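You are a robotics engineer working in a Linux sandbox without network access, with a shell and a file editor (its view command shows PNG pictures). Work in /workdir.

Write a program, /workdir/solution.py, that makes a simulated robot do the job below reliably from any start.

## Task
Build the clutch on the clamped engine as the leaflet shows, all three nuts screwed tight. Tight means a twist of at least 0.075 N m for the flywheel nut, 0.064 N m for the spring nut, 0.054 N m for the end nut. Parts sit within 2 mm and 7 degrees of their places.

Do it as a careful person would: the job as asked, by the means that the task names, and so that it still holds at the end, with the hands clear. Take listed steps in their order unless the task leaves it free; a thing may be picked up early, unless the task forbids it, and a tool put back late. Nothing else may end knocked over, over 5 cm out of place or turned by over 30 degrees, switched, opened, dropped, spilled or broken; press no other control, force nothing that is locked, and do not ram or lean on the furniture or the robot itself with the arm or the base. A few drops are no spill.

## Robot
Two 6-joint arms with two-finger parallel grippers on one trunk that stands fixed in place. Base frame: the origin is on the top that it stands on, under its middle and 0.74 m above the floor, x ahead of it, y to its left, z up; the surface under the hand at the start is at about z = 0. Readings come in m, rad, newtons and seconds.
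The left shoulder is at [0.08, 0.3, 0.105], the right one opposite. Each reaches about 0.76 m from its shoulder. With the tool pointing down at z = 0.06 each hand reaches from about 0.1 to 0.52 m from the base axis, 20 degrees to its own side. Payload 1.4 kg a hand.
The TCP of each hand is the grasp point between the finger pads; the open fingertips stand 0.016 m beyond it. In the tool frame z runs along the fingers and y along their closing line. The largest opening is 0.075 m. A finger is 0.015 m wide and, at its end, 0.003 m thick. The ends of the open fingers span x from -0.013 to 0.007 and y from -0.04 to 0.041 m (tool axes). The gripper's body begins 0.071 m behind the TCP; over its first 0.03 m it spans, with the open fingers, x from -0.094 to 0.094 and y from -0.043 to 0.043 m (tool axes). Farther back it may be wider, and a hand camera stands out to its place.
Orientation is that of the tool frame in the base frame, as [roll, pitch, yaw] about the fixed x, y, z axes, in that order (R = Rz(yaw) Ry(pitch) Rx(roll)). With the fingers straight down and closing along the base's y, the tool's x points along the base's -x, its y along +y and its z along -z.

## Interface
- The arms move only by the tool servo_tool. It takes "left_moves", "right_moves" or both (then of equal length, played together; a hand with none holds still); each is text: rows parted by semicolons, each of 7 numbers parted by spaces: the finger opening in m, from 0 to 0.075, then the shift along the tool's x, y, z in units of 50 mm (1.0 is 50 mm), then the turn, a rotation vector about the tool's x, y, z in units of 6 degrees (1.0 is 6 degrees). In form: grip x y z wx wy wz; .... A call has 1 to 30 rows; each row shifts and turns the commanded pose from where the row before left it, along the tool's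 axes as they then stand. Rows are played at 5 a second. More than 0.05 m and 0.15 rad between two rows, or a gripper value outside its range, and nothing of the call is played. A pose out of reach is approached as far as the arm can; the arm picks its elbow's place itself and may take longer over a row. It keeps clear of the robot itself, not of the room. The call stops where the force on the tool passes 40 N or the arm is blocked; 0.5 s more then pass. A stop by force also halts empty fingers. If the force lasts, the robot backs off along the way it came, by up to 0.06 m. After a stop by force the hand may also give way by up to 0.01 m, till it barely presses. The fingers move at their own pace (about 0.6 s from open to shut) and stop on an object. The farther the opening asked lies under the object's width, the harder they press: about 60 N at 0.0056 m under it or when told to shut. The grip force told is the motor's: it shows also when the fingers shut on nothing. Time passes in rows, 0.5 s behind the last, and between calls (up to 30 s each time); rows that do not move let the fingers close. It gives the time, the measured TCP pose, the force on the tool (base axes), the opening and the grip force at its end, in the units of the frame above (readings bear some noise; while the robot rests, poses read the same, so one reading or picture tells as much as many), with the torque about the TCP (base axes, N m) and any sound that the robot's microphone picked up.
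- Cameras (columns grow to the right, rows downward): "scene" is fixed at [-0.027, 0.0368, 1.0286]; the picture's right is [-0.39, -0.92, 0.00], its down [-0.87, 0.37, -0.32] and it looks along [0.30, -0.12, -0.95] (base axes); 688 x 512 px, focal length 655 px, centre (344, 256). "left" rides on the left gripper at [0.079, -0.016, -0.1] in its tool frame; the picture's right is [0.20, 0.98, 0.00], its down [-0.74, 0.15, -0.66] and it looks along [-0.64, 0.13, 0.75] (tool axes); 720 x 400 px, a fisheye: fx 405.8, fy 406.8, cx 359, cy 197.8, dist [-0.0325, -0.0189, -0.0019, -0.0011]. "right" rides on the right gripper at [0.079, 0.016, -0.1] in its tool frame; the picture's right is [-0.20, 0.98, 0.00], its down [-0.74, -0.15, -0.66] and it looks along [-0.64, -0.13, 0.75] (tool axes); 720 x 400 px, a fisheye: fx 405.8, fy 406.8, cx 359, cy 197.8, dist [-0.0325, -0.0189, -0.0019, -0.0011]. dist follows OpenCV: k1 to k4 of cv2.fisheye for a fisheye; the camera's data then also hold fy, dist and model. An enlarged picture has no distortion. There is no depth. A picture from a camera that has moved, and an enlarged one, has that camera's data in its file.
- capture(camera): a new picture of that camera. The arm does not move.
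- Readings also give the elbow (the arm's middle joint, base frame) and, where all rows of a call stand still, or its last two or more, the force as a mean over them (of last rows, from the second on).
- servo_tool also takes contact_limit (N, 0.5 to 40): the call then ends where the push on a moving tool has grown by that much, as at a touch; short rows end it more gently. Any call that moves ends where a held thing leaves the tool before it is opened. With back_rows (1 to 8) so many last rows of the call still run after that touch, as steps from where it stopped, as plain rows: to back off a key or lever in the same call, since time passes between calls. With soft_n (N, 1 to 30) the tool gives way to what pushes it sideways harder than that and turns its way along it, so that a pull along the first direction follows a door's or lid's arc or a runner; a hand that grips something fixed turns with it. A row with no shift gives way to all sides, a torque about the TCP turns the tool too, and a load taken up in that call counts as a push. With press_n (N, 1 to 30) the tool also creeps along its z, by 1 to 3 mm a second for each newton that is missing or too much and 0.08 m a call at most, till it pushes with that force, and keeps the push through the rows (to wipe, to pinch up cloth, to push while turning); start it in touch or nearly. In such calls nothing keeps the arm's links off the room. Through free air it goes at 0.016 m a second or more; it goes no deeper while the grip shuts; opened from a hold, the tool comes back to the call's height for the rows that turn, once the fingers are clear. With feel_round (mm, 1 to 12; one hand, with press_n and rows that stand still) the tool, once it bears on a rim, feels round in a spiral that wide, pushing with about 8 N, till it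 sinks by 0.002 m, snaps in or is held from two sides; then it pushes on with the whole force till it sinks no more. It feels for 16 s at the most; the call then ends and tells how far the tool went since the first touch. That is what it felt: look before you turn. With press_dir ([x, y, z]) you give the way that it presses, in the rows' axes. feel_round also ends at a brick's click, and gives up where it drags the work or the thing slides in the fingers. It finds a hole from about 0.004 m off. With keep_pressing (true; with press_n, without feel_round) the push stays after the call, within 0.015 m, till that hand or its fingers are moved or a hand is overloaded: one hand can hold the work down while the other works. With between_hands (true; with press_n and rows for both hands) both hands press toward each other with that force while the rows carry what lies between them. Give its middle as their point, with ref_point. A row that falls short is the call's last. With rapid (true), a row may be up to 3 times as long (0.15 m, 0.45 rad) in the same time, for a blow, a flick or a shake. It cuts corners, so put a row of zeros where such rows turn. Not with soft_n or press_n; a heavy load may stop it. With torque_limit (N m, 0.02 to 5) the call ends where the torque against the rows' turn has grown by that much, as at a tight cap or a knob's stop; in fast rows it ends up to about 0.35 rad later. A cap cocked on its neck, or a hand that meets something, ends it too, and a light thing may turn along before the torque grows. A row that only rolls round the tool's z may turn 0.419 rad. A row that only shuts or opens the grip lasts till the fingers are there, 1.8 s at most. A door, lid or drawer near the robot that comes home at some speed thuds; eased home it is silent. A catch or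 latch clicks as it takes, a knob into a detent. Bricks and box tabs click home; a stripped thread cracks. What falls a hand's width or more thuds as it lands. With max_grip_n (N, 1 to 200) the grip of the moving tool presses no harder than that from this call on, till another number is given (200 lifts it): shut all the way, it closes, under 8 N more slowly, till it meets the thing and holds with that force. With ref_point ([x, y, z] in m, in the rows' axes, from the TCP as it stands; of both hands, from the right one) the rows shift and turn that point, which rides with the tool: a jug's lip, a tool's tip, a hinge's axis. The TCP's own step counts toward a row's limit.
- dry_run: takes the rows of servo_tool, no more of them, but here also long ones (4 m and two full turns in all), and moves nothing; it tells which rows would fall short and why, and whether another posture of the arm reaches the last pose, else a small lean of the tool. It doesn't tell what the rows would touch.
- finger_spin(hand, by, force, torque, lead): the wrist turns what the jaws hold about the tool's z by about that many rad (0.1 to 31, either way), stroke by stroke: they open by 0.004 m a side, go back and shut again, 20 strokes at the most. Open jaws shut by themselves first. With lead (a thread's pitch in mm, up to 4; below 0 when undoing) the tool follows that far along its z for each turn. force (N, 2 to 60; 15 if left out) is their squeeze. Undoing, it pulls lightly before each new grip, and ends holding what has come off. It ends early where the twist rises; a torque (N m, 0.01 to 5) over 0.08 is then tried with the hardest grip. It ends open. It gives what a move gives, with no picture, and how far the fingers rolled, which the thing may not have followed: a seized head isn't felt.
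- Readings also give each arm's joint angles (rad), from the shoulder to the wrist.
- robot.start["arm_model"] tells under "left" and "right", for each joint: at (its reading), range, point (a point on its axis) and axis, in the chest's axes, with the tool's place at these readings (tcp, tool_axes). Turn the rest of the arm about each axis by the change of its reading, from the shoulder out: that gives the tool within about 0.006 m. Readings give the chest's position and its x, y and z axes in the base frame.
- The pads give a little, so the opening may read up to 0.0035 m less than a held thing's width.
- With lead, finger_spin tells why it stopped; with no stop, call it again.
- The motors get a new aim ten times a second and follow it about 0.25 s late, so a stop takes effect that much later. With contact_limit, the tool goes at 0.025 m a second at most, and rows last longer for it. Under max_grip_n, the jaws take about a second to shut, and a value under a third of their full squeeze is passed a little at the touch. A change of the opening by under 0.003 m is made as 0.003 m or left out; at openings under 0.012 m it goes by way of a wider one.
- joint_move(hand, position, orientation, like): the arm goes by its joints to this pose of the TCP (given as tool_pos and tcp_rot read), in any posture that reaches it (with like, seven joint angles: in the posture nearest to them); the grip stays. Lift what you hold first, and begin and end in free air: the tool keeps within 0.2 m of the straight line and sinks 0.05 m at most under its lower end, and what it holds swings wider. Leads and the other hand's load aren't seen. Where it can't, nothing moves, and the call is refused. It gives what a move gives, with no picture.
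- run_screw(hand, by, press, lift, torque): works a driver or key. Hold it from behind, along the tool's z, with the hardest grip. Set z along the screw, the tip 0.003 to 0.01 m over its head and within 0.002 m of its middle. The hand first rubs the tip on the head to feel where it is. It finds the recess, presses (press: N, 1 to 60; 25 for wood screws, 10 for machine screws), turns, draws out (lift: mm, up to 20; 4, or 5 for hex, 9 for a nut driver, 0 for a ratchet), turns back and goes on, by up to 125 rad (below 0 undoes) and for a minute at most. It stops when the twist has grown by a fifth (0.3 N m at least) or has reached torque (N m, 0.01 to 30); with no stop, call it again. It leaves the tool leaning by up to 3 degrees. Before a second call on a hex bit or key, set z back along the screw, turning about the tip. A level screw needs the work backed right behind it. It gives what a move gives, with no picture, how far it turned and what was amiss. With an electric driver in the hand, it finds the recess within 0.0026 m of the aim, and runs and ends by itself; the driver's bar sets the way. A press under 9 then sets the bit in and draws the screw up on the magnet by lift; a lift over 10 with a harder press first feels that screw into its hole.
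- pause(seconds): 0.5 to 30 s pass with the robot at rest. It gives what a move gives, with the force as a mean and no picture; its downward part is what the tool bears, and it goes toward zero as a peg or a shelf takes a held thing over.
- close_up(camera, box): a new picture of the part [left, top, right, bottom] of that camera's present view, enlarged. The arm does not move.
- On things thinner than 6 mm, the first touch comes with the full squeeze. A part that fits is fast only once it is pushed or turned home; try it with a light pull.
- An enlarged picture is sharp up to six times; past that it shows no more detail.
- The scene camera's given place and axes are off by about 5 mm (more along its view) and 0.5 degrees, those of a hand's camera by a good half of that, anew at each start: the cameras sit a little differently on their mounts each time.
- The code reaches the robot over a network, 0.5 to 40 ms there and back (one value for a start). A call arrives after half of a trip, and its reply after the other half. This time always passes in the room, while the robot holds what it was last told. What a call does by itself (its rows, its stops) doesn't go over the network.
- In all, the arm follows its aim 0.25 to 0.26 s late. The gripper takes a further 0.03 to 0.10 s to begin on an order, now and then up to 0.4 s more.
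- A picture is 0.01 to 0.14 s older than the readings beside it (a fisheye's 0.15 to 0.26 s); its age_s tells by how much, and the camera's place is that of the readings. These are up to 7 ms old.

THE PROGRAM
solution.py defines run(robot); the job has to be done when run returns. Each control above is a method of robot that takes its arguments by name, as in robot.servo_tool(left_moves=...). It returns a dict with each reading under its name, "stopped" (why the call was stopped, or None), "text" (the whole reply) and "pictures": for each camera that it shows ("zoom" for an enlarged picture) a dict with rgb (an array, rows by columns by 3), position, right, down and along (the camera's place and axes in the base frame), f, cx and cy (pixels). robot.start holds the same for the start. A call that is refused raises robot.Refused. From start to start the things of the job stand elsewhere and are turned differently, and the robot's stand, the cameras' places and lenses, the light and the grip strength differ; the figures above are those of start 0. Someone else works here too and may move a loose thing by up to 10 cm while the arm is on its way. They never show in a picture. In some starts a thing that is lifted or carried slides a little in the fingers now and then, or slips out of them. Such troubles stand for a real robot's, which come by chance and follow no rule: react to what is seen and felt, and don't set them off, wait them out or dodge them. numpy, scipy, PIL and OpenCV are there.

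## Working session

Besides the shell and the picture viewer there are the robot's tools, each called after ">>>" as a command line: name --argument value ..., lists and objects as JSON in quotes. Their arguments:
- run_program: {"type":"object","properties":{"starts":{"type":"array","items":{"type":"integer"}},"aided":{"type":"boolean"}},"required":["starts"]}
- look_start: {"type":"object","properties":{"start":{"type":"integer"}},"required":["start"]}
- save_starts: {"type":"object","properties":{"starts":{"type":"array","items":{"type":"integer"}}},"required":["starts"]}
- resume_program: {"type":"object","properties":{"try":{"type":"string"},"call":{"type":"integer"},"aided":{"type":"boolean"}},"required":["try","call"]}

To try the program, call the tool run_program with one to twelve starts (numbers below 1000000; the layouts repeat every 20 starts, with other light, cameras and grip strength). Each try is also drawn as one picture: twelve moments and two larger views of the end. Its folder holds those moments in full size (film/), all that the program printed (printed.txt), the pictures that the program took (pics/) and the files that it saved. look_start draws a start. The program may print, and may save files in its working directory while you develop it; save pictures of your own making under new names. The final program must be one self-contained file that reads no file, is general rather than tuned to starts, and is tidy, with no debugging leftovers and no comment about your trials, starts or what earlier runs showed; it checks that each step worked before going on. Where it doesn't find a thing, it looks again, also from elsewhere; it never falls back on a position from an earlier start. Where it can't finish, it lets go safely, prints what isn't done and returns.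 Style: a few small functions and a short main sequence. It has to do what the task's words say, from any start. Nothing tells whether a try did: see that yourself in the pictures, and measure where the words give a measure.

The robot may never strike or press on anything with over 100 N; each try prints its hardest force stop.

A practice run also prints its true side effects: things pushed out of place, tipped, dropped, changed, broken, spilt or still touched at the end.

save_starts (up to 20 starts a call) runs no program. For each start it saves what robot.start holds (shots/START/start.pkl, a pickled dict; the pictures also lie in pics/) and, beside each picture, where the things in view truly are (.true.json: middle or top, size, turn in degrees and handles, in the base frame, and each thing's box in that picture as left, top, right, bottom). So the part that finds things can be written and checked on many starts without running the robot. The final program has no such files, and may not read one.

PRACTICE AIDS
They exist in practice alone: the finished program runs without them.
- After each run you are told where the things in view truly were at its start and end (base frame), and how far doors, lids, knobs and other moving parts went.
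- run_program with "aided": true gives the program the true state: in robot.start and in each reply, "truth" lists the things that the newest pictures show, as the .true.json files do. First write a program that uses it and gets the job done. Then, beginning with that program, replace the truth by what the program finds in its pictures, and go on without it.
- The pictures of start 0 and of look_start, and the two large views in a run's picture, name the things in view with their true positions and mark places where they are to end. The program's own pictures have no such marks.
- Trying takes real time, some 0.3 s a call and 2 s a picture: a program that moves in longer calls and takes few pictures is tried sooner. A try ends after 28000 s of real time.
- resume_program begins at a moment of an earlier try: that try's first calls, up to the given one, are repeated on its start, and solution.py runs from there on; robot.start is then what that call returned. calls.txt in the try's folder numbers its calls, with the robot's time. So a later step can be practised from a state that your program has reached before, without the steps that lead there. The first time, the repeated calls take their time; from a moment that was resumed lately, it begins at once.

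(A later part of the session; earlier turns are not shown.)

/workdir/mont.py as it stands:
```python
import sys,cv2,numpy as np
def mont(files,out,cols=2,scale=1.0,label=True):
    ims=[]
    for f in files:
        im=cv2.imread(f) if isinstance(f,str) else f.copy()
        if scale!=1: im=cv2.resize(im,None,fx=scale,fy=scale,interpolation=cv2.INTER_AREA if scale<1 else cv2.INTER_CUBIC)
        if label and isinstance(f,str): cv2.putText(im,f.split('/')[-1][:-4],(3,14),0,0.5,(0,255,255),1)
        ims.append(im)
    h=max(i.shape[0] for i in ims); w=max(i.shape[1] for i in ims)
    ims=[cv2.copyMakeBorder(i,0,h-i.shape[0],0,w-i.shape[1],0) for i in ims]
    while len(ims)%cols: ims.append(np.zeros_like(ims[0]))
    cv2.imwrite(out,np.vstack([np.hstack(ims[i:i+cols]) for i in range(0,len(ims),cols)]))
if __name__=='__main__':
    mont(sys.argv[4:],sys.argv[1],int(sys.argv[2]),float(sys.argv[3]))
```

```bash
cd /workdir; cat src/bench.py src/find.py exp/dbg.py exp/j1.py exp/r1.py; cat /tmp/pins2.py
```

```text
# ---------------------------------------------------------------- the bench: its frame has the engine's shaft for z axis

ROOM = np.eye(4)
ENGINE_BODY = [column(ROOM, 15, 0, 56), column(ROOM, 12, 0, 84), block(ROOM, [-16, -30, 0], [1, 30, 58]),
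               column(CYLINDER, 15.5, 0, 41), column(CYLINDER, 24, 41, 72), block(ROOM, [8, -7, 55], [29, 7, 74]),
               block(ROOM, [18, -17, 62], [25, 17, 70])]
ENGINE = ENGINE_BODY + [column(ROOM, 3, 0, TIP), block(ROOM, [-40, -58, 0], [62, 58, 6])]
ENGINE_EXTENT = np.array([[0, 0, TIP], [62, 60, 0], [-40, -60, 0], [62, -60, 0], [-40, 60, 0]]) * MM
TILES = [(x, 0, x + 250, 250) for x in (0, 235, 470)]


def slab(height):
    return block(ROOM, [-2000, -2000, -500], [2000, 2000, height])


def lattice(xs, ys, z=0.0):
    return np.stack([*np.meshgrid(xs, ys, indexing='ij'), np.full((len(xs), len(ys)), z)], -1)


CELL = 2 * MM
GROUND = lattice(np.arange(-0.3, 0.32, CELL), np.arange(-0.42, 0.42, CELL))
TRAY, LEAFLET, ENGINE_PLATE = np.array([[78, 55], [60, 213], [51, 58]]) * MM
MAT_COLOUR = np.array([-0.17, -0.13])


def within(T, half, points):
    """Whether the points lie over the rectangle with these half sizes about pose T."""
    return np.all(np.abs(apply(inverse(T), points)[..., :2]) < half, -1)


def footprint(ground, half):
    """The pose and score of the rectangle with these half sizes that best marks off a thing from the mat."""
    steps = np.arange(-125, 126) * CELL
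    best = 0.0, ROOM
    for yaw in np.arange(-45, 46, 1.5) * DEG:
        beyond = (np.abs(lattice(steps, steps) @ turn(EZ * yaw))[..., :2] - half).max(-1)
        kernel = np.float32(-np.sign(beyond) * (np.abs(beyond) < 10 * MM))
        score = cv2.filter2D(ground, -1, kernel / np.abs(kernel).sum(), borderType=cv2.BORDER_CONSTANT)
        if score.max() > best[0]:
            best = score.max(), upright(GROUND.reshape(-1, 3)[score.argmax()], yaw)
    return best[::-1]


class Bench:
    """What is known of the bench: its bounds, the trays, and where the parts lie or sit."""

    def __init__(self, arm):
        self.arm = arm
        self.leaflet, self.sides, self.bare, self.cast = None, None, None, np.zeros(3)
        self.trays, self.loose, self.built, self.misses = [], {}, {}, {part: [] for part in PARTS}
        self.views, self.lookouts, self.unseen = [], [], None
        self.last_grip, self.failed_grips = ROOM, []

    def fixtures(self):
        """The engine, the leaflet, the wall, the things left of the mat, the robot's trunk and its other arm."""
        base = self.arm.base
        wall, left = self.sides or (apply(base, [0.3, -0.41, 0])[1], 0.5)
        foot, half = (pose(EX * 0.13), 900) if self.leaflet is None else (self.leaflet @ pose(-EX * LEAFLET[0]), 220)
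        return ENGINE + [block(foot @ pose(R=turn(EY * 0.45)), [-3, -half, -100], [500, half, 500]),
                         block(pose(EY * wall), [-900, -500, -100], [900, 0, 900]),
                         block(pose(EY * left), [-900, 0, -100], [900, 500, 60]), column(base, 61, 0, 105),
                         column(base, 41, 0, 900), block(base, [-50, 245, 0], [500, 400, 450])]

    def obstacles(self, but=None):
        """Everything except one part. Tops that parts rest on count a little low, since fingertips may touch them."""
        things = [*self.fixtures(), slab(-2), *(block(T, [-78, -55, 0], [78, 55, 7]) for T in self.trays)]
        own = self.loose.get(but, ROOM)[:3, 3]
        things += [column(pose(peg), 6, -17, 7) for peg in self.pegs() if np.linalg.norm(peg - own) > 10 * MM]
        return things + [thing for part, T in {**self.loose, **self.built}.items() if part is not but for thing in part.obstacles(T)]

    def covers(self, but=None):
        """What may hide a part from the camera."""
        places = {**self.loose, **self.built, self.arm.part: self.arm.pose @ self.arm.held}
        return [(engine_shape(), ROOM), *((part.outline, T) for part, T in places.items() if part not in (but, None))]

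    def pegs(self):
        places = lattice([-0.05, 0, 0.05], [-0.0265, 0.0265], 0.017).reshape(-1, 3)
        return np.reshape([apply(T, places) for T in self.trays], (-1, 3))

    def support(self, points):
        """The height of the mat, the tray or the engine's plate under the points."""
        tops = [9 * MM * within(T, TRAY, points) for T in self.trays]
        return np.max([8 * MM * within(pose(EX * 11 * MM), ENGINE_PLATE, points), *tops], 0)

    def in_work_area(self, points):
        base = self.arm.base
        x, y, _ = np.moveaxis(apply(inverse(base), points), -1, 0)
        free = clearance([*self.fixtures(), block(base, [0, -400, 0], [105, -200, 100])], points[..., None, :] + 10 * MM * EZ, 0)
        return (x > 0.03) & (np.abs(np.hypot(x - 0.06, y + 0.3) - 0.38) < 0.31) & (free > 0)

    def in_sight(self, eye, points, margin=0.0):
        """Which points an eye sees past the fixtures."""
        rays = points[:, None] + unit(eye - points)[:, None] * np.arange(0.008, 0.14, 0.008)[:, None]
        return clearance(self.fixtures(), rays, 0) > margin

    def chart(self):
        """Find the trays, the leaflet and the sides of the mat from where the pictures show bare mat."""
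        seen = [(view.shows(view.project(GROUND)), view.read(view.colours, GROUND)[..., :2]) for view in self.views]
        hues = np.concatenate([hue[shown] for shown, hue in seen])
        mat = np.median(hues[(hues.max(1) < -0.04) & (hues.min(1) > -0.35)], 0)
        bare = np.any([shown & (np.linalg.norm(hue - mat, axis=-1) < 0.08) for shown, hue in seen], 0)
        ground = np.float32(np.any([shown for shown, _ in seen], 0) - 2.0 * bare)
        ground[within(pose(EX * 11 * MM), ENGINE_PLATE + 4 * MM, GROUND)] = 0
        self.bare, self.cast, self.trays = bare, np.r_[mat - MAT_COLOUR, 0], []
        across = GROUND[0, bare[np.abs(GROUND[:, 0, 0] - 0.025) < 0.075].mean(0) > 0.15, 1]
        self.sides = across.min() + 5 * MM, across.max()
        leaflet, score = footprint(ground * (GROUND[..., 0] > 0.1), LEAFLET)
        self.leaflet = leaflet if score > 0.25 else None
        for _ in range(2):
            tray, score = footprint(ground, TRAY)
            if score > 0.4:
                ground[within(tray, TRAY + 4 * MM, GROUND)] = 0
                self.trays.append(self.measure_tray(tray))
        note('chart', self.cast, self.sides, untwist(leaflet) / U6, *(untwist(T) / U6 for T in self.trays))  #dbg

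    def measure_tray(self, guess):
        shape, doubt = tray_shape(), np.r_[5 * MM, 5 * MM, 2 * MM, 0.01, 0.01, 0.03]
        views = sorted(self.views, key=lambda view: -visible_edges(view, shape, guess)[2] * view.scale(guess[:3, 3]))
        fits = [fit_pose(view, shape, guess, doubt, 14 * MM) for view in views[:3]]
        x, y, yaw = np.median([[*T[:2, 3], heading(T)] for T, quality in fits if quality > 0.6] or [[*guess[:2, 3], heading(guess)]], 0)
        return upright([x, y, 0], yaw)

    def see_hand(self, slack=1.0):
        """The hand's pose as a picture of the engine tells it (None if it doesn't), and that picture."""
        arm, covers = self.arm, [(part.shape, T) for part, T in self.built.items()]
        covers += [(arm.part.outline, arm.pose @ arm.held)] if arm.part else []
        shape = engine_shape(max([NOSE] + [(T[2, 3] + part.height) / MM for part, T in self.built.items()]))
        view, doubt = arm.look(ENGINE_EXTENT, 0.01), arm.doubt() * slack
        reach = 2 * np.linalg.norm(doubt[:3]) + 0.2 * np.linalg.norm(doubt[3:])
        U, quality = fit_pose(view, shape, ROOM, doubt, reach, covers, arm.pose)
        U, quality = fit_pose(view, shape, U, doubt, 0, covers, arm.pose)
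        note('  engine', round(quality, 2), untwist(inverse(arm.pose) @ inverse(U) @ arm.pose) / U6)  #dbg
        view.pose, view.covers = inverse(U) @ view.pose, [(view.covers[0][0], inverse(U) @ arm.pose)]
        return (inverse(U) @ arm.pose if quality > 0.65 else None), view

    def fix(self, learn=False):
        """Correct the hand's pose by a picture of the engine; returns whether that worked."""
        arm = self.arm
        seen, _ = self.see_hand(1.5)
        if seen is not None:
            if learn:
                arm.learn(seen)
            arm.correction = seen @ inverse(arm.modelled(arm.q))
        return seen is not None

    def spot_engine(self):
        """Look for the engine's magenta cylinder; if it is there, put the bench's frame on its shaft."""
        arm, view = self.arm, self.arm.picture()
        red, green, blue = np.moveaxis(view.tones(), -1, 0)
        magenta = cv2.morphologyEx(np.uint8(np.minimum(red, blue) > green + 0.25), cv2.MORPH_OPEN, np.ones((5, 5)))
        _, _, boxes, middles = cv2.connectedComponentsWithStats(magenta)
        for blob in np.argsort(-boxes[1:, 4])[:2] + 1:
            cylinder = view.at_height(middles[blob], 0.045) * [1, 1, 0]
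            close = arm.look(cylinder + 0.05 * EZ, 0.13)
            guesses = [upright(cylinder, yaw) @ pose(-56 * MM * EX) for yaw in np.arange(0, 360, 10) * DEG]
            order = np.argsort([-score for score, _ in best_shifts(close, engine_shape(), guesses, 0.03)])
            doubt = np.r_[[0.01] * 3, [0.05] * 3]
            fits = [fit_pose(close, engine_shape(), guesses[i], doubt, 0.03, pivot=pose(0.04 * EZ)) for i in order[:4]]
            U, quality = max((fit_pose(close, engine_shape(), U, doubt, pivot=pose(0.04 * EZ)) for U, _ in fits), key=lambda f: f[1])
            note('spot engine', cylinder, [round(f[1], 2) for f in fits], quality, untwist(U) / U6); keep(close, 'engine')  #dbg
            if quality > 0.65:
                seen, read = inverse(U) @ arm.pose, arm.pose
                arm.stand = turn_level(seen @ inverse(read), read[:3, 3]) @ arm.stand
                arm.learn(seen)
                return True
        return False

    def find_engine(self):
        arm = self.arm
        known = arm.find_mount()
        arm.glide(leaning_hand([arm.pose[0, 3] - 0.01, arm.pose[1, 3], 0.195], 0, 22 * DEG))
        for x, y, yaw in ((0.23, -0.27, 35), (0.3, -0.15, 30), (0.25, -0.3, 0), (0.27, -0.05, 60)):
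            arm.travel(leaning_hand([x, y, 0.195], yaw * DEG, 15 * DEG), [slab(160)], 10 * MM)
            known = known or arm.find_mount()
            if known and self.spot_engine():
                return
        raise Trouble('the engine was not found')

    def outward(self, point):
        """The heading from the shoulder to a point."""
        out = point - apply(self.arm.base, self.arm.chain.points[0])
        return np.arctan2(out[1], out[0])

    def circle_engine(self):
        """Learn the arm's errors from views of the engine from three sides."""
        arm, out, learnt = self.arm, self.outward(np.zeros(3)), 0
        for yaw, lean, z in ((0, 0.25, 0.175), (1.2, 0.05, 0.15), (0, 0.45, 0.14), (-1.2, 0.05, 0.15)):
            H = leaning_hand(turn(EZ * (out + yaw)) @ [-0.075, 0, z], out + yaw, lean)
            try:
                arm.travel(H, self.fixtures() + [slab(65)], 25 * MM)
            except Trouble:
                continue
            seen, view = self.see_hand()
            if seen is not None:
                arm.learn(seen)
                self.views.append(view)
                learnt += 1
        if learnt < 2:
            raise Trouble('the engine could not be measured')

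    def list_lookouts(self):
        """Hand poses over the bench, each with how well it shows every patch of the work area."""
        arm, obstacles = self.arm, self.fixtures() + [slab(65)]
        patches = apply(arm.base, lattice(np.arange(0.07, 0.53, 0.025), np.arange(-0.5, 0.22, 0.025), 0.008)).reshape(-1, 3)
        patches = patches[clearance(self.fixtures(), patches[:, None] + 0.005 * EZ, 0) > 0]
        for place in apply(arm.base, lattice(np.arange(0.17, 0.47, 0.07), np.arange(-0.36, 0.15, 0.08))).reshape(-1, 3):
            for yaw in self.outward(place) + np.arange(-120, 121, 30) * DEG:
                for z, lean in ((0.195, 15), (0.165, 6), (0.135, 0), (0.165, 15)):
                    H = leaning_hand([*place[:2], z], yaw, lean * DEG)
                    q = arm.posture(H)
                    if arm.chain.slack(q) < 0.06 or arm.gaps(q, obstacles, 0.013)[0] < 0.025:
                        continue
                    arm.lens.pose = H @ arm.mount
                    sight, pixels = arm.lens.pose[:3, 3] - patches, arm.lens.project(patches)
                    shown = arm.lens.shows(pixels, 25) & (pixels[:, 1] < np.where(abs(pixels[:, 0] - 360) > 100, 225, 140))
                    shown[shown] = self.in_sight(arm.lens.pose[:3, 3], patches[shown], 5 * MM)
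                    self.lookouts.append((H, shown * np.clip(4 * unit(sight)[:, 2] - 2, 0, 1)))
                    break
        self.unseen = np.ones(len(patches))

    def look_round(self):
        """Take pictures from the lookout that shows most of what has been seen least."""
        arm, arm.correction = self.arm, np.eye(4)
        arm.grip(0.013)
        for H, shown in sorted(self.lookouts, key=lambda lookout: -lookout[1] @ self.unseen)[:12]:
            gain = shown.copy()
            shown *= 0.3
            try:
                arm.travel(H, self.obstacles() + [slab(65)], 20 * MM)
            except Trouble:
                continue
            self.unseen *= 1 - 0.9 * gain
            note('lookout', H[:3, 3], round(heading(H) / DEG), 'unseen', self.unseen.mean().round(3), (self.unseen > 0.5).sum())  #dbg
            views = [arm.picture(box) for box in TILES]
            self.views += views
            return views
        raise Trouble('there is no way to a lookout')


# ---------------------------------------------------------------- finding the parts

# standard errors of a guessed pose: shifts and turns in axes with z along the part's and x toward its upper side
DOUBTS = {'standing': np.r_[4 * MM, 4 * MM, 0.7 * MM, 0.015, 0.015, 0.1], 'leaning': np.r_[4 * MM, 4 * MM, 3 * MM, 0.15, 0.15, 0.15],
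          'lying': np.r_[0.7 * MM, 4 * MM, 4 * MM, 0.15, 0.015, 0.15], 'inverted': np.r_[4 * MM, 4 * MM, 3 * MM, 0.15, 0.15, 0.15]}


def stance(T):
    return ['standing', 'leaning', 'lying', 'inverted'][np.searchsorted([4, 50, 130], angle_between(T[:3, 2], EZ) / DEG)]


def likeness(colours, part):
    """How well colours, freed of the camera's cast, agree with the part's."""
    off = (colours - part.colour) / np.r_[[0.06 + 0.3 * np.linalg.norm(part.colour[:2])] * 2, 0.4]
    return np.exp(-0.5 * (off ** 2).sum(-1))


def stances(part, kind):
    """Poses in which a part may rest on the origin: 'standing', 'leaning' on an edge, 'lying' or 'inverted'."""
    if kind == 'standing':
        return [ROOM]
    (r0, z0), (r1, z1) = (part.body * 2)[:2]
    slant = np.arctan2(r0 - r1, z1 - z0) * (part.height / 2 > z0 * MM)
    tilt, step = {'leaning': (17 * DEG, 45), 'lying': (np.pi / 2 + slant, 15), 'inverted': (np.pi, 360)}[kind]
    return [part.resting(turn(EZ * yaw * DEG) @ turn(EY * tilt)) for yaw in range(0, 360, step)]


def by_score(view, part, shape, guesses, reach, covers, grain=None):
    """The guesses, each moved to where the picture suits the shape best, in the order of their scores."""
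    found = sorted(zip(best_shifts(view, shape, guesses, reach, covers, grain), guesses), key=lambda f: -f[0][0])
    return [pose(view.at_height(view.project(part.middle(T)) + shift, part.middle(T)[2]) - part.middle(T)) @ T
            for (_, shift), T in found]


def match(view, part, guesses, search, covers, doubt, most=3):
    """The best fit of a part in a picture and its quality; the guesses may be `search` off and turned about its axis."""
    def fit(T):
        return fit_pose(view, part.shape, T, doubt, 0, covers, upright(EZ * part.height / 2, np.arctan2(T[2, 1], T[2, 0])))

    fits = []
    for T in by_score(view, part, part.outline, guesses, search, covers)[:most]:
        turns = [T @ upright(0, yaw) for yaw in (np.arange(-9, 9) * part.period / 18 if part.period and doubt[5] > 0.05 else [0])]
        reach = 2 * MM if part.outline is part.shape else 5 * MM
        fits += [fit(U) for U in by_score(view, part, part.shape, turns, reach, covers, 0.4 * MM)[:2]]
    return fit(max(fits, key=lambda found: found[1])[0])


def patches(bench, part, view):
    """A picture, a quarter the size, of how much a patch of the part's colour and size stands out."""
    like = np.float32(likeness(view.colours - bench.cast, part))
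    size = part.radius * view.scale(view.at_height(view.centre, 0.01)) / 4
    return cv2.GaussianBlur(like, (0, 0), 0.55 * size) - cv2.GaussianBlur(like, (0, 0), 1.5 * size)


def sightings(bench, part, views):
    """The points of support where the views agree on a patch like the part, each after a weight."""
    points = GROUND[::2, ::2] + EZ * bench.support(GROUND[::2, ::2])[..., None]
    total, count = np.zeros((2, *points.shape[:2]))
    for view in views:
        if view.ground is None:
            view.ground = (unit(view.pose[:3, 3] - points)[..., 2] > 0.45) & bench.in_work_area(points)
            view.ground[view.ground] = view.sees(points[view.ground] + 6 * MM * EZ)
            view.ground[view.ground] = bench.in_sight(view.pose[:3, 3], points[view.ground] + 6 * MM * EZ)
        total[view.ground] += view.read(patches(bench, part, view), points[view.ground] + EZ * min(part.height / 2, part.radius))
        count += view.ground
    score = total / (count + 0.5)
    peaks = (score == cv2.dilate(score, np.ones((7, 7)))) & (score > 0.02)
    found = sorted(zip(score[peaks], points[peaks]), key=lambda peak: -peak[0])[:14]
    return [(weight, point) for weight, point in found if all(np.linalg.norm((point - peg)[:2]) > 11 * MM for peg in bench.pegs())]


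def colour_of(bench, view, part, T):
    """The likeness of the colours inside a part's outline."""
    points = [[*corner, z * part.height] for r in (0.4, 0.65, 0.85) for corner in hexagon(r * part.radius) for z in (0.3, 0.8)]
    return np.percentile(likeness(view.read(view.colours, apply(T, points)) - bench.cast, part), 75)


def on_support(bench, view, part, T):
    """The pose T of a part; but if it would cut into a tray or the engine's plate, the pose on top that looks the same."""
    middle, eye = part.middle(T), view.pose[:3, 3]
    top = bench.support(middle + np.c_[hexagon(part.radius - 2 * MM), np.zeros(6)]).max()
    rise = top + part.middle(part.resting(T[:3, :3]))[2] - middle[2]
    return pose((eye - middle) * rise / (eye - middle)[2]) @ T if rise > 5 * MM else T


def search(bench, part, views, kind):
    """The quality and pose of the best fit that the views give for a part in this kind of stance."""
    others = [(other, T) for other, T in bench.loose.items() if other is not part]
    taken = [(other.middle(T), other.radius + 4 * MM) for other, T in others]
    taken += [(a, 12 * MM) for a, b in combinations(bench.misses[part], 2) if np.linalg.norm(a - b) < 12 * MM]
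    rests, covers = stances(part, kind), bench.covers(part)
    reach, rough = max(part.radius, 7 * MM), []
    for weight, point in sightings(bench, part, views) + [(0, peg) for peg in bench.pegs() if kind == 'standing']:
        if all(np.linalg.norm((point - place)[:2]) > radius for place, radius in taken):
            guesses, middle = [pose(point) @ T for T in rests], part.middle(pose(point) @ rests[0])
            near = [view for view in views if view.shows(view.project(middle), 20) and view.sees(middle[None], covers)[0]]
            for view in sorted(near, key=lambda view: -unit(view.pose[:3, 3] - middle)[2])[:3]:
                T = by_score(view, part, part.outline, guesses[::2], reach, (), 1.2 * MM)[0]
                score, colour = best_shifts(view, part.outline, [T], 0, covers, 1.2 * MM)[0][0], colour_of(bench, view, part, T)
                rough.append((score * (0.1 + weight + colour) ** 0.3 + (weight or 0.4 * colour), view, guesses))
    best = 0.0, None
    for score, view, guesses in sorted(rough, key=lambda r: -r[0])[:14]:
        T, quality = match(view, part, guesses, reach, covers, DOUBTS[kind])
        if kind != 'leaning' and (raised := on_support(bench, view, part, T)) is not T:
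            T, quality = max((T, quality - 0.1), match(view, part, [raised], 2 * MM, covers, DOUBTS[kind]), key=lambda fit: fit[1])
        quality *= min(1, visible_edges(view, part.outline, T, covers, 100)[2] / 0.6, colour_of(bench, view, part, T) / 0.3)
        note('   search', part.name, round(score, 2), round(quality, 2), part.middle(T) / MM)  #dbg
        if quality > best[0] and all(np.linalg.norm((part.middle(T) - place)[:2]) > radius for place, radius in taken):
            best = quality, T
        if best[0] > 0.8:
            break
    return best


def search_stances(bench, part, views, count, least):
    """Search the views for a part in its `count` likeliest stances; returns whether a fit is better than `least`."""
    kinds = ['lying', 'standing', 'leaning', 'inverted'] if part is FLYWHEEL_NUT else ['standing', 'leaning', 'lying', 'inverted']
    for rank, kind in enumerate(kinds[:count]):
        quality, T = search(bench, part, views, kind)
        if quality - 0.02 * rank > least:
            least, bench.loose[part] = quality, T
            note('found', part.name, kind, round(quality, 2), part.middle(T) / MM, versus(part, T))  #dbg
        if least > 0.77:
            break
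    return part in bench.loose


def locate(bench, part):
    """Survey the bench afresh, and go on looking from elsewhere until the part is found."""
    bench.views, bench.unseen[:] = [] if bench.bare is not None else bench.views, 1
    while np.mean(bench.unseen > 0.5) > 0.03 and len(bench.views) < 30:
        bench.look_round()
    bench.loose = {}
    bench.chart()
    for other in sorted(PARTS, key=lambda part: -np.linalg.norm(part.colour[:2]) - part.radius * 10):
        if other not in bench.built:
            search_stances(bench, other, bench.views, 4 if other is part else 2, 0.68)
    for least in np.linspace(0.68, 0.58, 6):
        if part in bench.loose or search_stances(bench, part, bench.look_round() + bench.look_round(), 4, least):
            return
    bench.misses[part].clear()
    raise Trouble(f'the {part.name} was not found')


def inspect(bench, part, reach):
    """Measure a loose part again from close by; it is forgotten if the picture does not show it."""
    T, covers = bench.loose.pop(part), bench.covers(part)
    view, middle = bench.arm.look(apply(T, [[0, 0, 0], EZ * part.height]), part.radius + reach + 2 * MM), part.middle(T)
    yaws = (0, -15, 15, 180, 165, 195) if T[2, 2] < 0.5 and reach > 4 * MM else (0,)
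    guesses = [upright(middle, yaw * DEG) @ pose(-middle) @ T for yaw in yaws]
    U, quality = match(view, part, guesses, reach, covers, np.maximum(DOUBTS[stance(T)], [1.5 * MM] * 3 + [0] * 3))
    note('  inspect', round(quality, 2), round(colour_of(bench, view, part, U), 2), untwist(inverse(T) @ U) / U6, versus(part, U)); keep(view, 'inspect', name=part.name, fit=U, quality=quality)  #dbg
    if quality < (0.5 if colour_of(bench, view, part, U) > 0.15 else 0.72):
        bench.misses[part].append(middle)
        raise Trouble(f'the {part.name} is not where it was')
    bench.loose[part] = U
    return U


import pickle, time
np.set_printoptions(precision=2,suppress=True,linewidth=200)
LOG=[None]; NP=[0]; U6=np.r_[[MM]*3,[DEG]*3]; ROBOT=[None]; T0=time.time()
def note(*a):
    if LOG[0] is None: LOG[0]=open('log.txt','w')
    r=ROBOT[0]; print(f'[{r.n} {r.t:.0f}]' if r else '',*[round(float(x),3) if isinstance(x,float) else x for x in a],file=LOG[0],flush=True)
def pack(v):
    d=dict(jpg=cv2.imencode('.jpg',v.rgb[:,:,::-1],[1,97,cv2.IMWRITE_JPEG_SAMPLING_FACTOR,cv2.IMWRITE_JPEG_SAMPLING_FACTOR_444])[1],position=v.pose[:3,3],right=v.pose[:3,0],down=v.pose[:3,1],along=v.pose[:3,2],f=v.focal[0],fy=v.focal[1],cx=v.centre[0],cy=v.centre[1],covers=[((c.half-0.4)*2*MM,T) for c,T in v.covers])
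    if v.dist is not None: d.update(dist=v.dist,model='fisheye')
    return d
def unpack(d):
    v=View(dict(d,rgb=cv2.imdecode(d['jpg'],1)[:,:,::-1].copy())); v.covers=[(Fingers(w),T) for w,T in d['covers']]; v.meta=d; return v
TEST=None
def said(reply): return ' | '.join(l for l in reply['text'].split('\n') if not l.startswith(('left_','right_','t:','chest','truth')))[:400]
def keep(v,what,**meta):
    meta.update(truth=ROBOT[0].truth.get(meta.get('name')),origin=ORIGIN[0],call=ROBOT[0].n)
    NP[0]+=1; pickle.dump(dict(pack(v),what=what,**meta),open(f'pic{NP[0]:03d}.pkl','wb')); return v
class Count:
    def __init__(s,r,n=0): s._r=r; s.n=n; s.t=0; s.start=r.start; s.Refused=r.Refused; s.truth={}; s.see(r.start); ROBOT[0]=s
    def see(s,rep):
        s.t=rep.get('t',s.t)
        for x in rep.get('truth',[]) or []: s.truth[x['name']]=x
    def __getattr__(s,k):
        f=getattr(s._r,k)
        def g(**kw):
            s.n+=1; rep=f(**kw); s.see(rep); return rep
        return g
ORIGIN=[None]
def set_origin(arm):
    e=apply(inverse(arm.base),np.zeros(3)); ORIGIN[0]=np.array([.335+.05*round((e[0]-.335)/.05),-.130+.05*round((e[1]+.130)/.05),0])
def truth_of(part):
    t=ROBOT[0].truth.get(part.name) if ROBOT[0] else None
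    return '' if t is None else f"<z{t['foot_top_z'][0]*1000:.0f} y{t['yaw']:.0f} t{t['tilt']}>"
def versus(part,T):
    t=ROBOT[0].truth.get(part.name) if ROBOT[0] else None
    if t is None or ORIGIN[0] is None: return ''
    e=(part.middle(T)+ORIGIN[0]-t['centre'])/MM
    return f"<err {e[0]:.1f} {e[1]:.1f} {e[2]:.1f} yaw {wrap(heading(T)-t['yaw']*DEG,part.period)/DEG if part.period else 0:.0f} z{t['foot_top_z'][0]*1000:.0f} t{t['tilt']}>"
def save_state(b,tag):
    r=ROBOT[0]; nm=lambda d:{p.name:v for p,v in d.items()}
    A={k:v for k,v in b.arm.__dict__.items() if k not in('robot','chain','lens','part')}
    B={k:v for k,v in b.__dict__.items() if k not in('arm','views','loose','built','misses')}
    pickle.dump((A,b.arm.part and b.arm.part.name,B,nm(b.loose),nm(b.built),nm(b.misses),r.n,r.truth,NP[0],r.start,ORIGIN[0]),open(f'state_{tag}.pkl','wb')); note('STATE',tag,'call',r.n,'real',round(time.time()-T0),'cpu',round(time.process_time()))
def load_state(robot,path):
    A,held,B,loose,built,misses,n,tr,NP[0],first,ORIGIN[0]=pickle.load(open(path,'rb')); N={p.name:p for p in PARTS}; un=lambda d:{N[k]:v for k,v in d.items()}
    r=Count(robot,n); r.start=first; r.truth={**tr,**r.truth}; arm=Arm(r,'right'); arm.__dict__.update(A); arm.part=N.get(held)
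    b=Bench(arm); b.__dict__.update(B); b.loose,b.built,b.misses=un(loose),un(built),un(misses); return b
def go(b,first,last=11):
    import traceback
    try:
        for i,part in list(enumerate(PARTS))[first:last]:
            install(b,part); save_state(b,f'{i+1:02d}')
        withdraw(b); note('DONE')
    except Exception: note(traceback.format_exc()); print(traceback.format_exc()[-300:])
def run(robot):
    robot=Count(robot); arm=Arm(robot,'right'); arm.take(robot.pause(seconds=0.5)); arm.command=arm.reading
    b=Bench(arm); b.find_engine(); b.circle_engine(); set_origin(arm); b.list_lookouts()
    go(b,0)
def run(robot):
    b=load_state(robot,'/workdir/runs/034_start17/state_03.pkl')
    b.built[FLYWHEEL]=b.built[FLYWHEEL]@upright(0,25*DEG)
    go(b,3,5)
import sys; sys.path.insert(0,'/workdir')
from dev import *
data=pickle.load(open('/tmp/pins.pkl','rb'))
def pins_shape(low,hole,tip):
    s = Shape(0.15)
    for side in (-1, 1):
        F=pose(EX * side * PIN_CIRCLE * MM)
        s.drum(1.1, low, 1.1, 15.3, frame=F, rims=(False, False))
        if hole: s.spacing=0.3; s.rim(1.84, 10.8, F); s.spacing=0.15
        if tip: s.rim(tip,16,F)
    return s
views=[(loadpic(f),n,p,y,f) for f,n,p,y in data]
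for hole,tip,reach,grain in ((0,0,0.3,0.15),(1,0,0.3,0.15),(0,0.6,0.3,0.15),(1,0.6,0.3,0.15),(1,0.6,0.5,0.25),(1,0,0.5,0.25)):
    out=[]
    for v,name,plate,yaw,f in views:
        T=v.meta['fit']; part=NAMED[name]
        eye, ray = v.pose[:3, 3], part.middle(T) - v.pose[:3, 3]
        B=T@pose(-EZ*(part.seat-FLYWHEEL.seat)); B=B@upright(0,-heading(B))
        sh=pins_shape(11.2 if plate else 8.5,hole and plate,tip)
        covers=[(FLYWHEEL_NUT.shape,B@pose(EZ*(0.094-0.0859))),(engine_shape(),ROOM)]
        yaws=np.arange(0,180,2)*DEG
        sc=np.array([s for s,_ in best_shifts(v,sh,[B@upright(0,a) for a in yaws],reach*MM,covers,grain*MM)])
        sm=(np.roll(sc,1)+sc+np.roll(sc,-1))/3
        k=sm.argmax(); other=sm[np.abs(wrap(yaws-yaws[k],np.pi))>14*DEG].max()
        out.append((wrap(yaws[k]-yaw*DEG,np.pi)/DEG,sm[k],other,plate))
    o=np.array(out)
    for p in (0,1):
        e=o[o[:,3]==p]; good=np.abs(e[:,0])<5
        print(hole,tip,reach,grain,'plate',p,'n',len(e),'bad',(~good).sum(),'rms',np.sqrt((e[good,0]**2).mean()).round(1),'score',np.percentile(e[good,1],[0,10,50]),'margin',np.percentile(e[good,1]-e[good,2],[0,10,50]),e[~good,:3].round(2).tolist()[:5])
```

```bash
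cd /workdir; sed -e 's/for hole,tip,reach,grain in .*/for hole,tip,reach,grain in ((1,0.6,0.3,0.15),):/' /tmp/pins2.py > /tmp/pins3.py; time ./py /tmp/pins3.py; cat dev.py; cat lg; cat /tmp/s2.py; grep -n "wiggle\|0.16" old/* 2>/dev/null | head; grep -n -A16 "^def press_down" runs/034_start7/solution.py 2>/dev/null || ls runs/034_start7 | head -20
```

```text
1 0.6 0.3 0.15 plate 0 n 33 bad 0 rms 1.5 score [0.47 0.55 0.63] margin [0.1  0.14 0.23] []
1 0.6 0.3 0.15 plate 1 n 54 bad 1 rms 1.8 score [0.17 0.36 0.42] margin [0.   0.04 0.13] [[10.0, 0.42, 0.39]]
import pickle,glob,json,sys,time,os
for _f in ['src/geo','src/view','src/kin','src/shapes','src/arm','src/bench','src/find','src/job','exp/dbg']:
    if os.path.exists(f'/workdir/{_f}.py'): exec(compile(open(f'/workdir/{_f}.py').read(),f'/workdir/{_f}.py','exec'))
from mont import mont
def note(*a): 
    if VERB[0]: print(*[round(float(x),3) if isinstance(x,float) else x for x in a])
VERB=[True]
def keep(v,*a,**k): return v
def loadpic(path): return unpack(pickle.load(open(path,'rb')))
def overlay(view,items,scale=1,covers=(),im=None):
    if im is None:
        im=(255*(view.rgb[:,:,::-1]/255.)**0.75).astype(np.uint8)
        if scale!=1: im=cv2.resize(im,None,fx=scale,fy=scale,interpolation=cv2.INTER_CUBIC)
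    for k,(shape,T) in enumerate(items):
        P,t,_=visible_edges(view,shape,T,covers)
        for u in view.project(apply(T,P)):
            u=(u+0.5)*scale-0.5
            cv2.circle(im,tuple(int(round(x*16)) for x in u),14,[(0,255,255),(0,0,255),(255,0,255),(0,255,0)][k%4],-1,cv2.LINE_AA,4)
    return im
def start(s): return pickle.load(open(f'/workdir/shots/{s}/start.pkl','rb'))
def truth(s):
    d={}
    for c in ['scene','right','left']:
        for t in json.load(open(f'/workdir/shots/{s%20}/pics/000_{c}.true.json'))['things']: d[t['name']]=t
    return d
_EX={0:.3355,1:.3355,2:.3355,3:.2855,4:.3355,5:.2855,6:.2855,7:.2855,8:.3355,9:.3355,10:.2855,11:.3355,12:.2855,13:.3355,14:.3355,15:.3355,16:.3355,17:.2855,18:.2855,19:.2855}
_EY={0:-.131,1:-.131,2:-.131,3:-.181,4:-.131,5:-.081,6:-.181,7:-.081,8:-.081,9:-.231,10:-.081,11:-.131,12:-.181,13:-.131,14:-.131,15:-.131,16:-.181,17:-.131,18:-.081,19:-.081}
def engine_at(s): return np.array([_EX[s%20]-.0005,_EY[s%20]+.001,0])
NAMED={p.name:p for p in PARTS}
def survey(path):
    path=sorted(glob.glob(f'/workdir/runs/{path}*'))[0]; d=pickle.load(open(path+'/survey.pkl','rb')); s=int(path.split('start')[-1])
    class R:
        start=d['start']
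        def dry_run(**k): return {'text':''}
    A=Arm(R,'right'); A.__dict__.update(d['arm']); b=Bench(A); b.views=[unpack(v) for v in d['views']]
    return b,{p:np.array(d['truth'][p.name]['centre'])-engine_at(s) for p in PARTS if p.name in d['truth']},d['truth']
def pics(run):
    d=sorted(glob.glob(f'/workdir/runs/{run}*'))[0]; return {int(f[-7:-4]):f for f in sorted(glob.glob(d+'/pic[0-9]*.pkl'))}
def show(run,ids,out='v/a.png',size=360,cols=4,fit=True):
    F=pics(run); ims=[]
    for i in ids:
        v=loadpic(F[i]); m=v.meta; items=[]
        if fit and m.get('fit') is not None: items=[(NAMED[m['name']].shape,m['fit'])]
        im=overlay(v,items); im=cv2.resize(im,(size,size*im.shape[0]//im.shape[1]),interpolation=cv2.INTER_AREA)
        cv2.putText(im,f"{i} {m.get('name','')[-12:]} {m.get('what','')} {m.get('quality',0):.2f}",(3,14),0,0.5,(0,255,255),1); ims.append(im)
    mont(ims,out,cols)
def at_calls(pairs,out='v/a.png',size=440,cols=3,fit=True):
    ims=[]
    for run,calls in pairs:
        for i,f in pics(run).items():
            m=pickle.load(open(f,'rb'))
            if m.get('call') in calls:
                v=unpack(m); im=overlay(v,[(NAMED[m['name']].shape,m['fit'])] if fit and m.get('fit') is not None else []); im=cv2.resize(im,(size,size*im.shape[0]//im.shape[1]),interpolation=cv2.INTER_AREA)
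                cv2.putText(im,f"{run[-2:]} c{m['call']} #{i} {m.get('name','')[-12:]} {m.get('what','')} {m.get('quality',0):.2f}",(3,14),0,0.5,(0,255,255),1); ims.append(im)
    mont(ims,out,cols)
#!/bin/bash
# lg RUN FROM_PATTERN [exclude]
cd /workdir; sed -n "/${2:-.}/,\$p" runs/$1/log.txt | grep -v "   search\|lookout\|${3:-zzzz}" | cut -c1-${W:-170}
import glob,re,sys,collections
import numpy as np
for f in sorted(glob.glob('/workdir/runs/03[024]_*/log.txt'))+sorted(sum((glob.glob(f'/workdir/runs/{r}_*/log.txt') for r in sys.argv[1:]),[])):
    L=open(f).read().split('\n'); part=None; off=None; out=collections.defaultdict(list); n=0
    for l in L:
        m=re.match(r'\[\d+ \d+\] (.*) grip ',l)
        if m: part=m.group(1)
        m=re.search(r'off \[(.*?)\] <err (\S+) (\S+)',l)
        if m: off=np.array(m.group(1).split(),float); n+=1
        m=re.search(r'pressed (\S+) (\S+) (\S+) ',l)
        if m:
            s,z,h=map(float,m.groups()); ok=h<z+2.5
            if part in('pressure plate','yellow clutch shoe') and z<101 or part and 'pinion' in part and z<133:
                if s==0 and n: out[part[-5:] if 'pinion' not in part else part[:5]].append(f'({n}:{np.hypot(*off[:2]):.1f})'+('+' if ok else '-'))
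                elif s: out[part[-5:] if 'pinion' not in part else part[:5]].append('W' if ok else 'w')
            n=0
    print(f.split('/')[-2],' | '.join(k+' '+''.join(v)[:40] for k,v in out.items()))
1610:def press_down(arm, S, z):
1611-    """Lower the part in hand along the axis of S to the height z, wiggling it if it catches; returns whether it got there."""
1612-    def aim(height, side=(0, 0), yaw=0.0):
1613-        return upright([*S[:2, 3] + side, height], heading(S) + yaw) @ inverse(arm.held)
1614-
1615-    def height():
1616-        return (arm.pose @ arm.held)[2, 3]
1617-
1618-    for size in (0, 0.5, 1.0):
1619-        if size:
1620-            poses = [aim(height() - 5 * MM, 3.5 * MM * size * np.sin(a / 6) * np.array([np.cos(a), np.sin(a)]), 0.16 * size * np.sin(0.67 * a))
1621-                     for a in np.arange(24) * np.pi / 4]
1622-            arm.play([arm.chain.forward(arm.posture(T, arm.q)) for T in poses])
1623-        arm.glide(aim(z - 2 * MM), step=3 * MM, contact_limit=10)
1624-        note('  pressed', size, round(z / MM, 1), round(height() / MM, 1), arm.force, versus(arm.part, arm.pose @ arm.held))  #dbg
1625-        if height() < z + 2.5 * MM:
1626-            return True
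real	0m26.217s
user	0m25.995s
sys	0m0.200s
```

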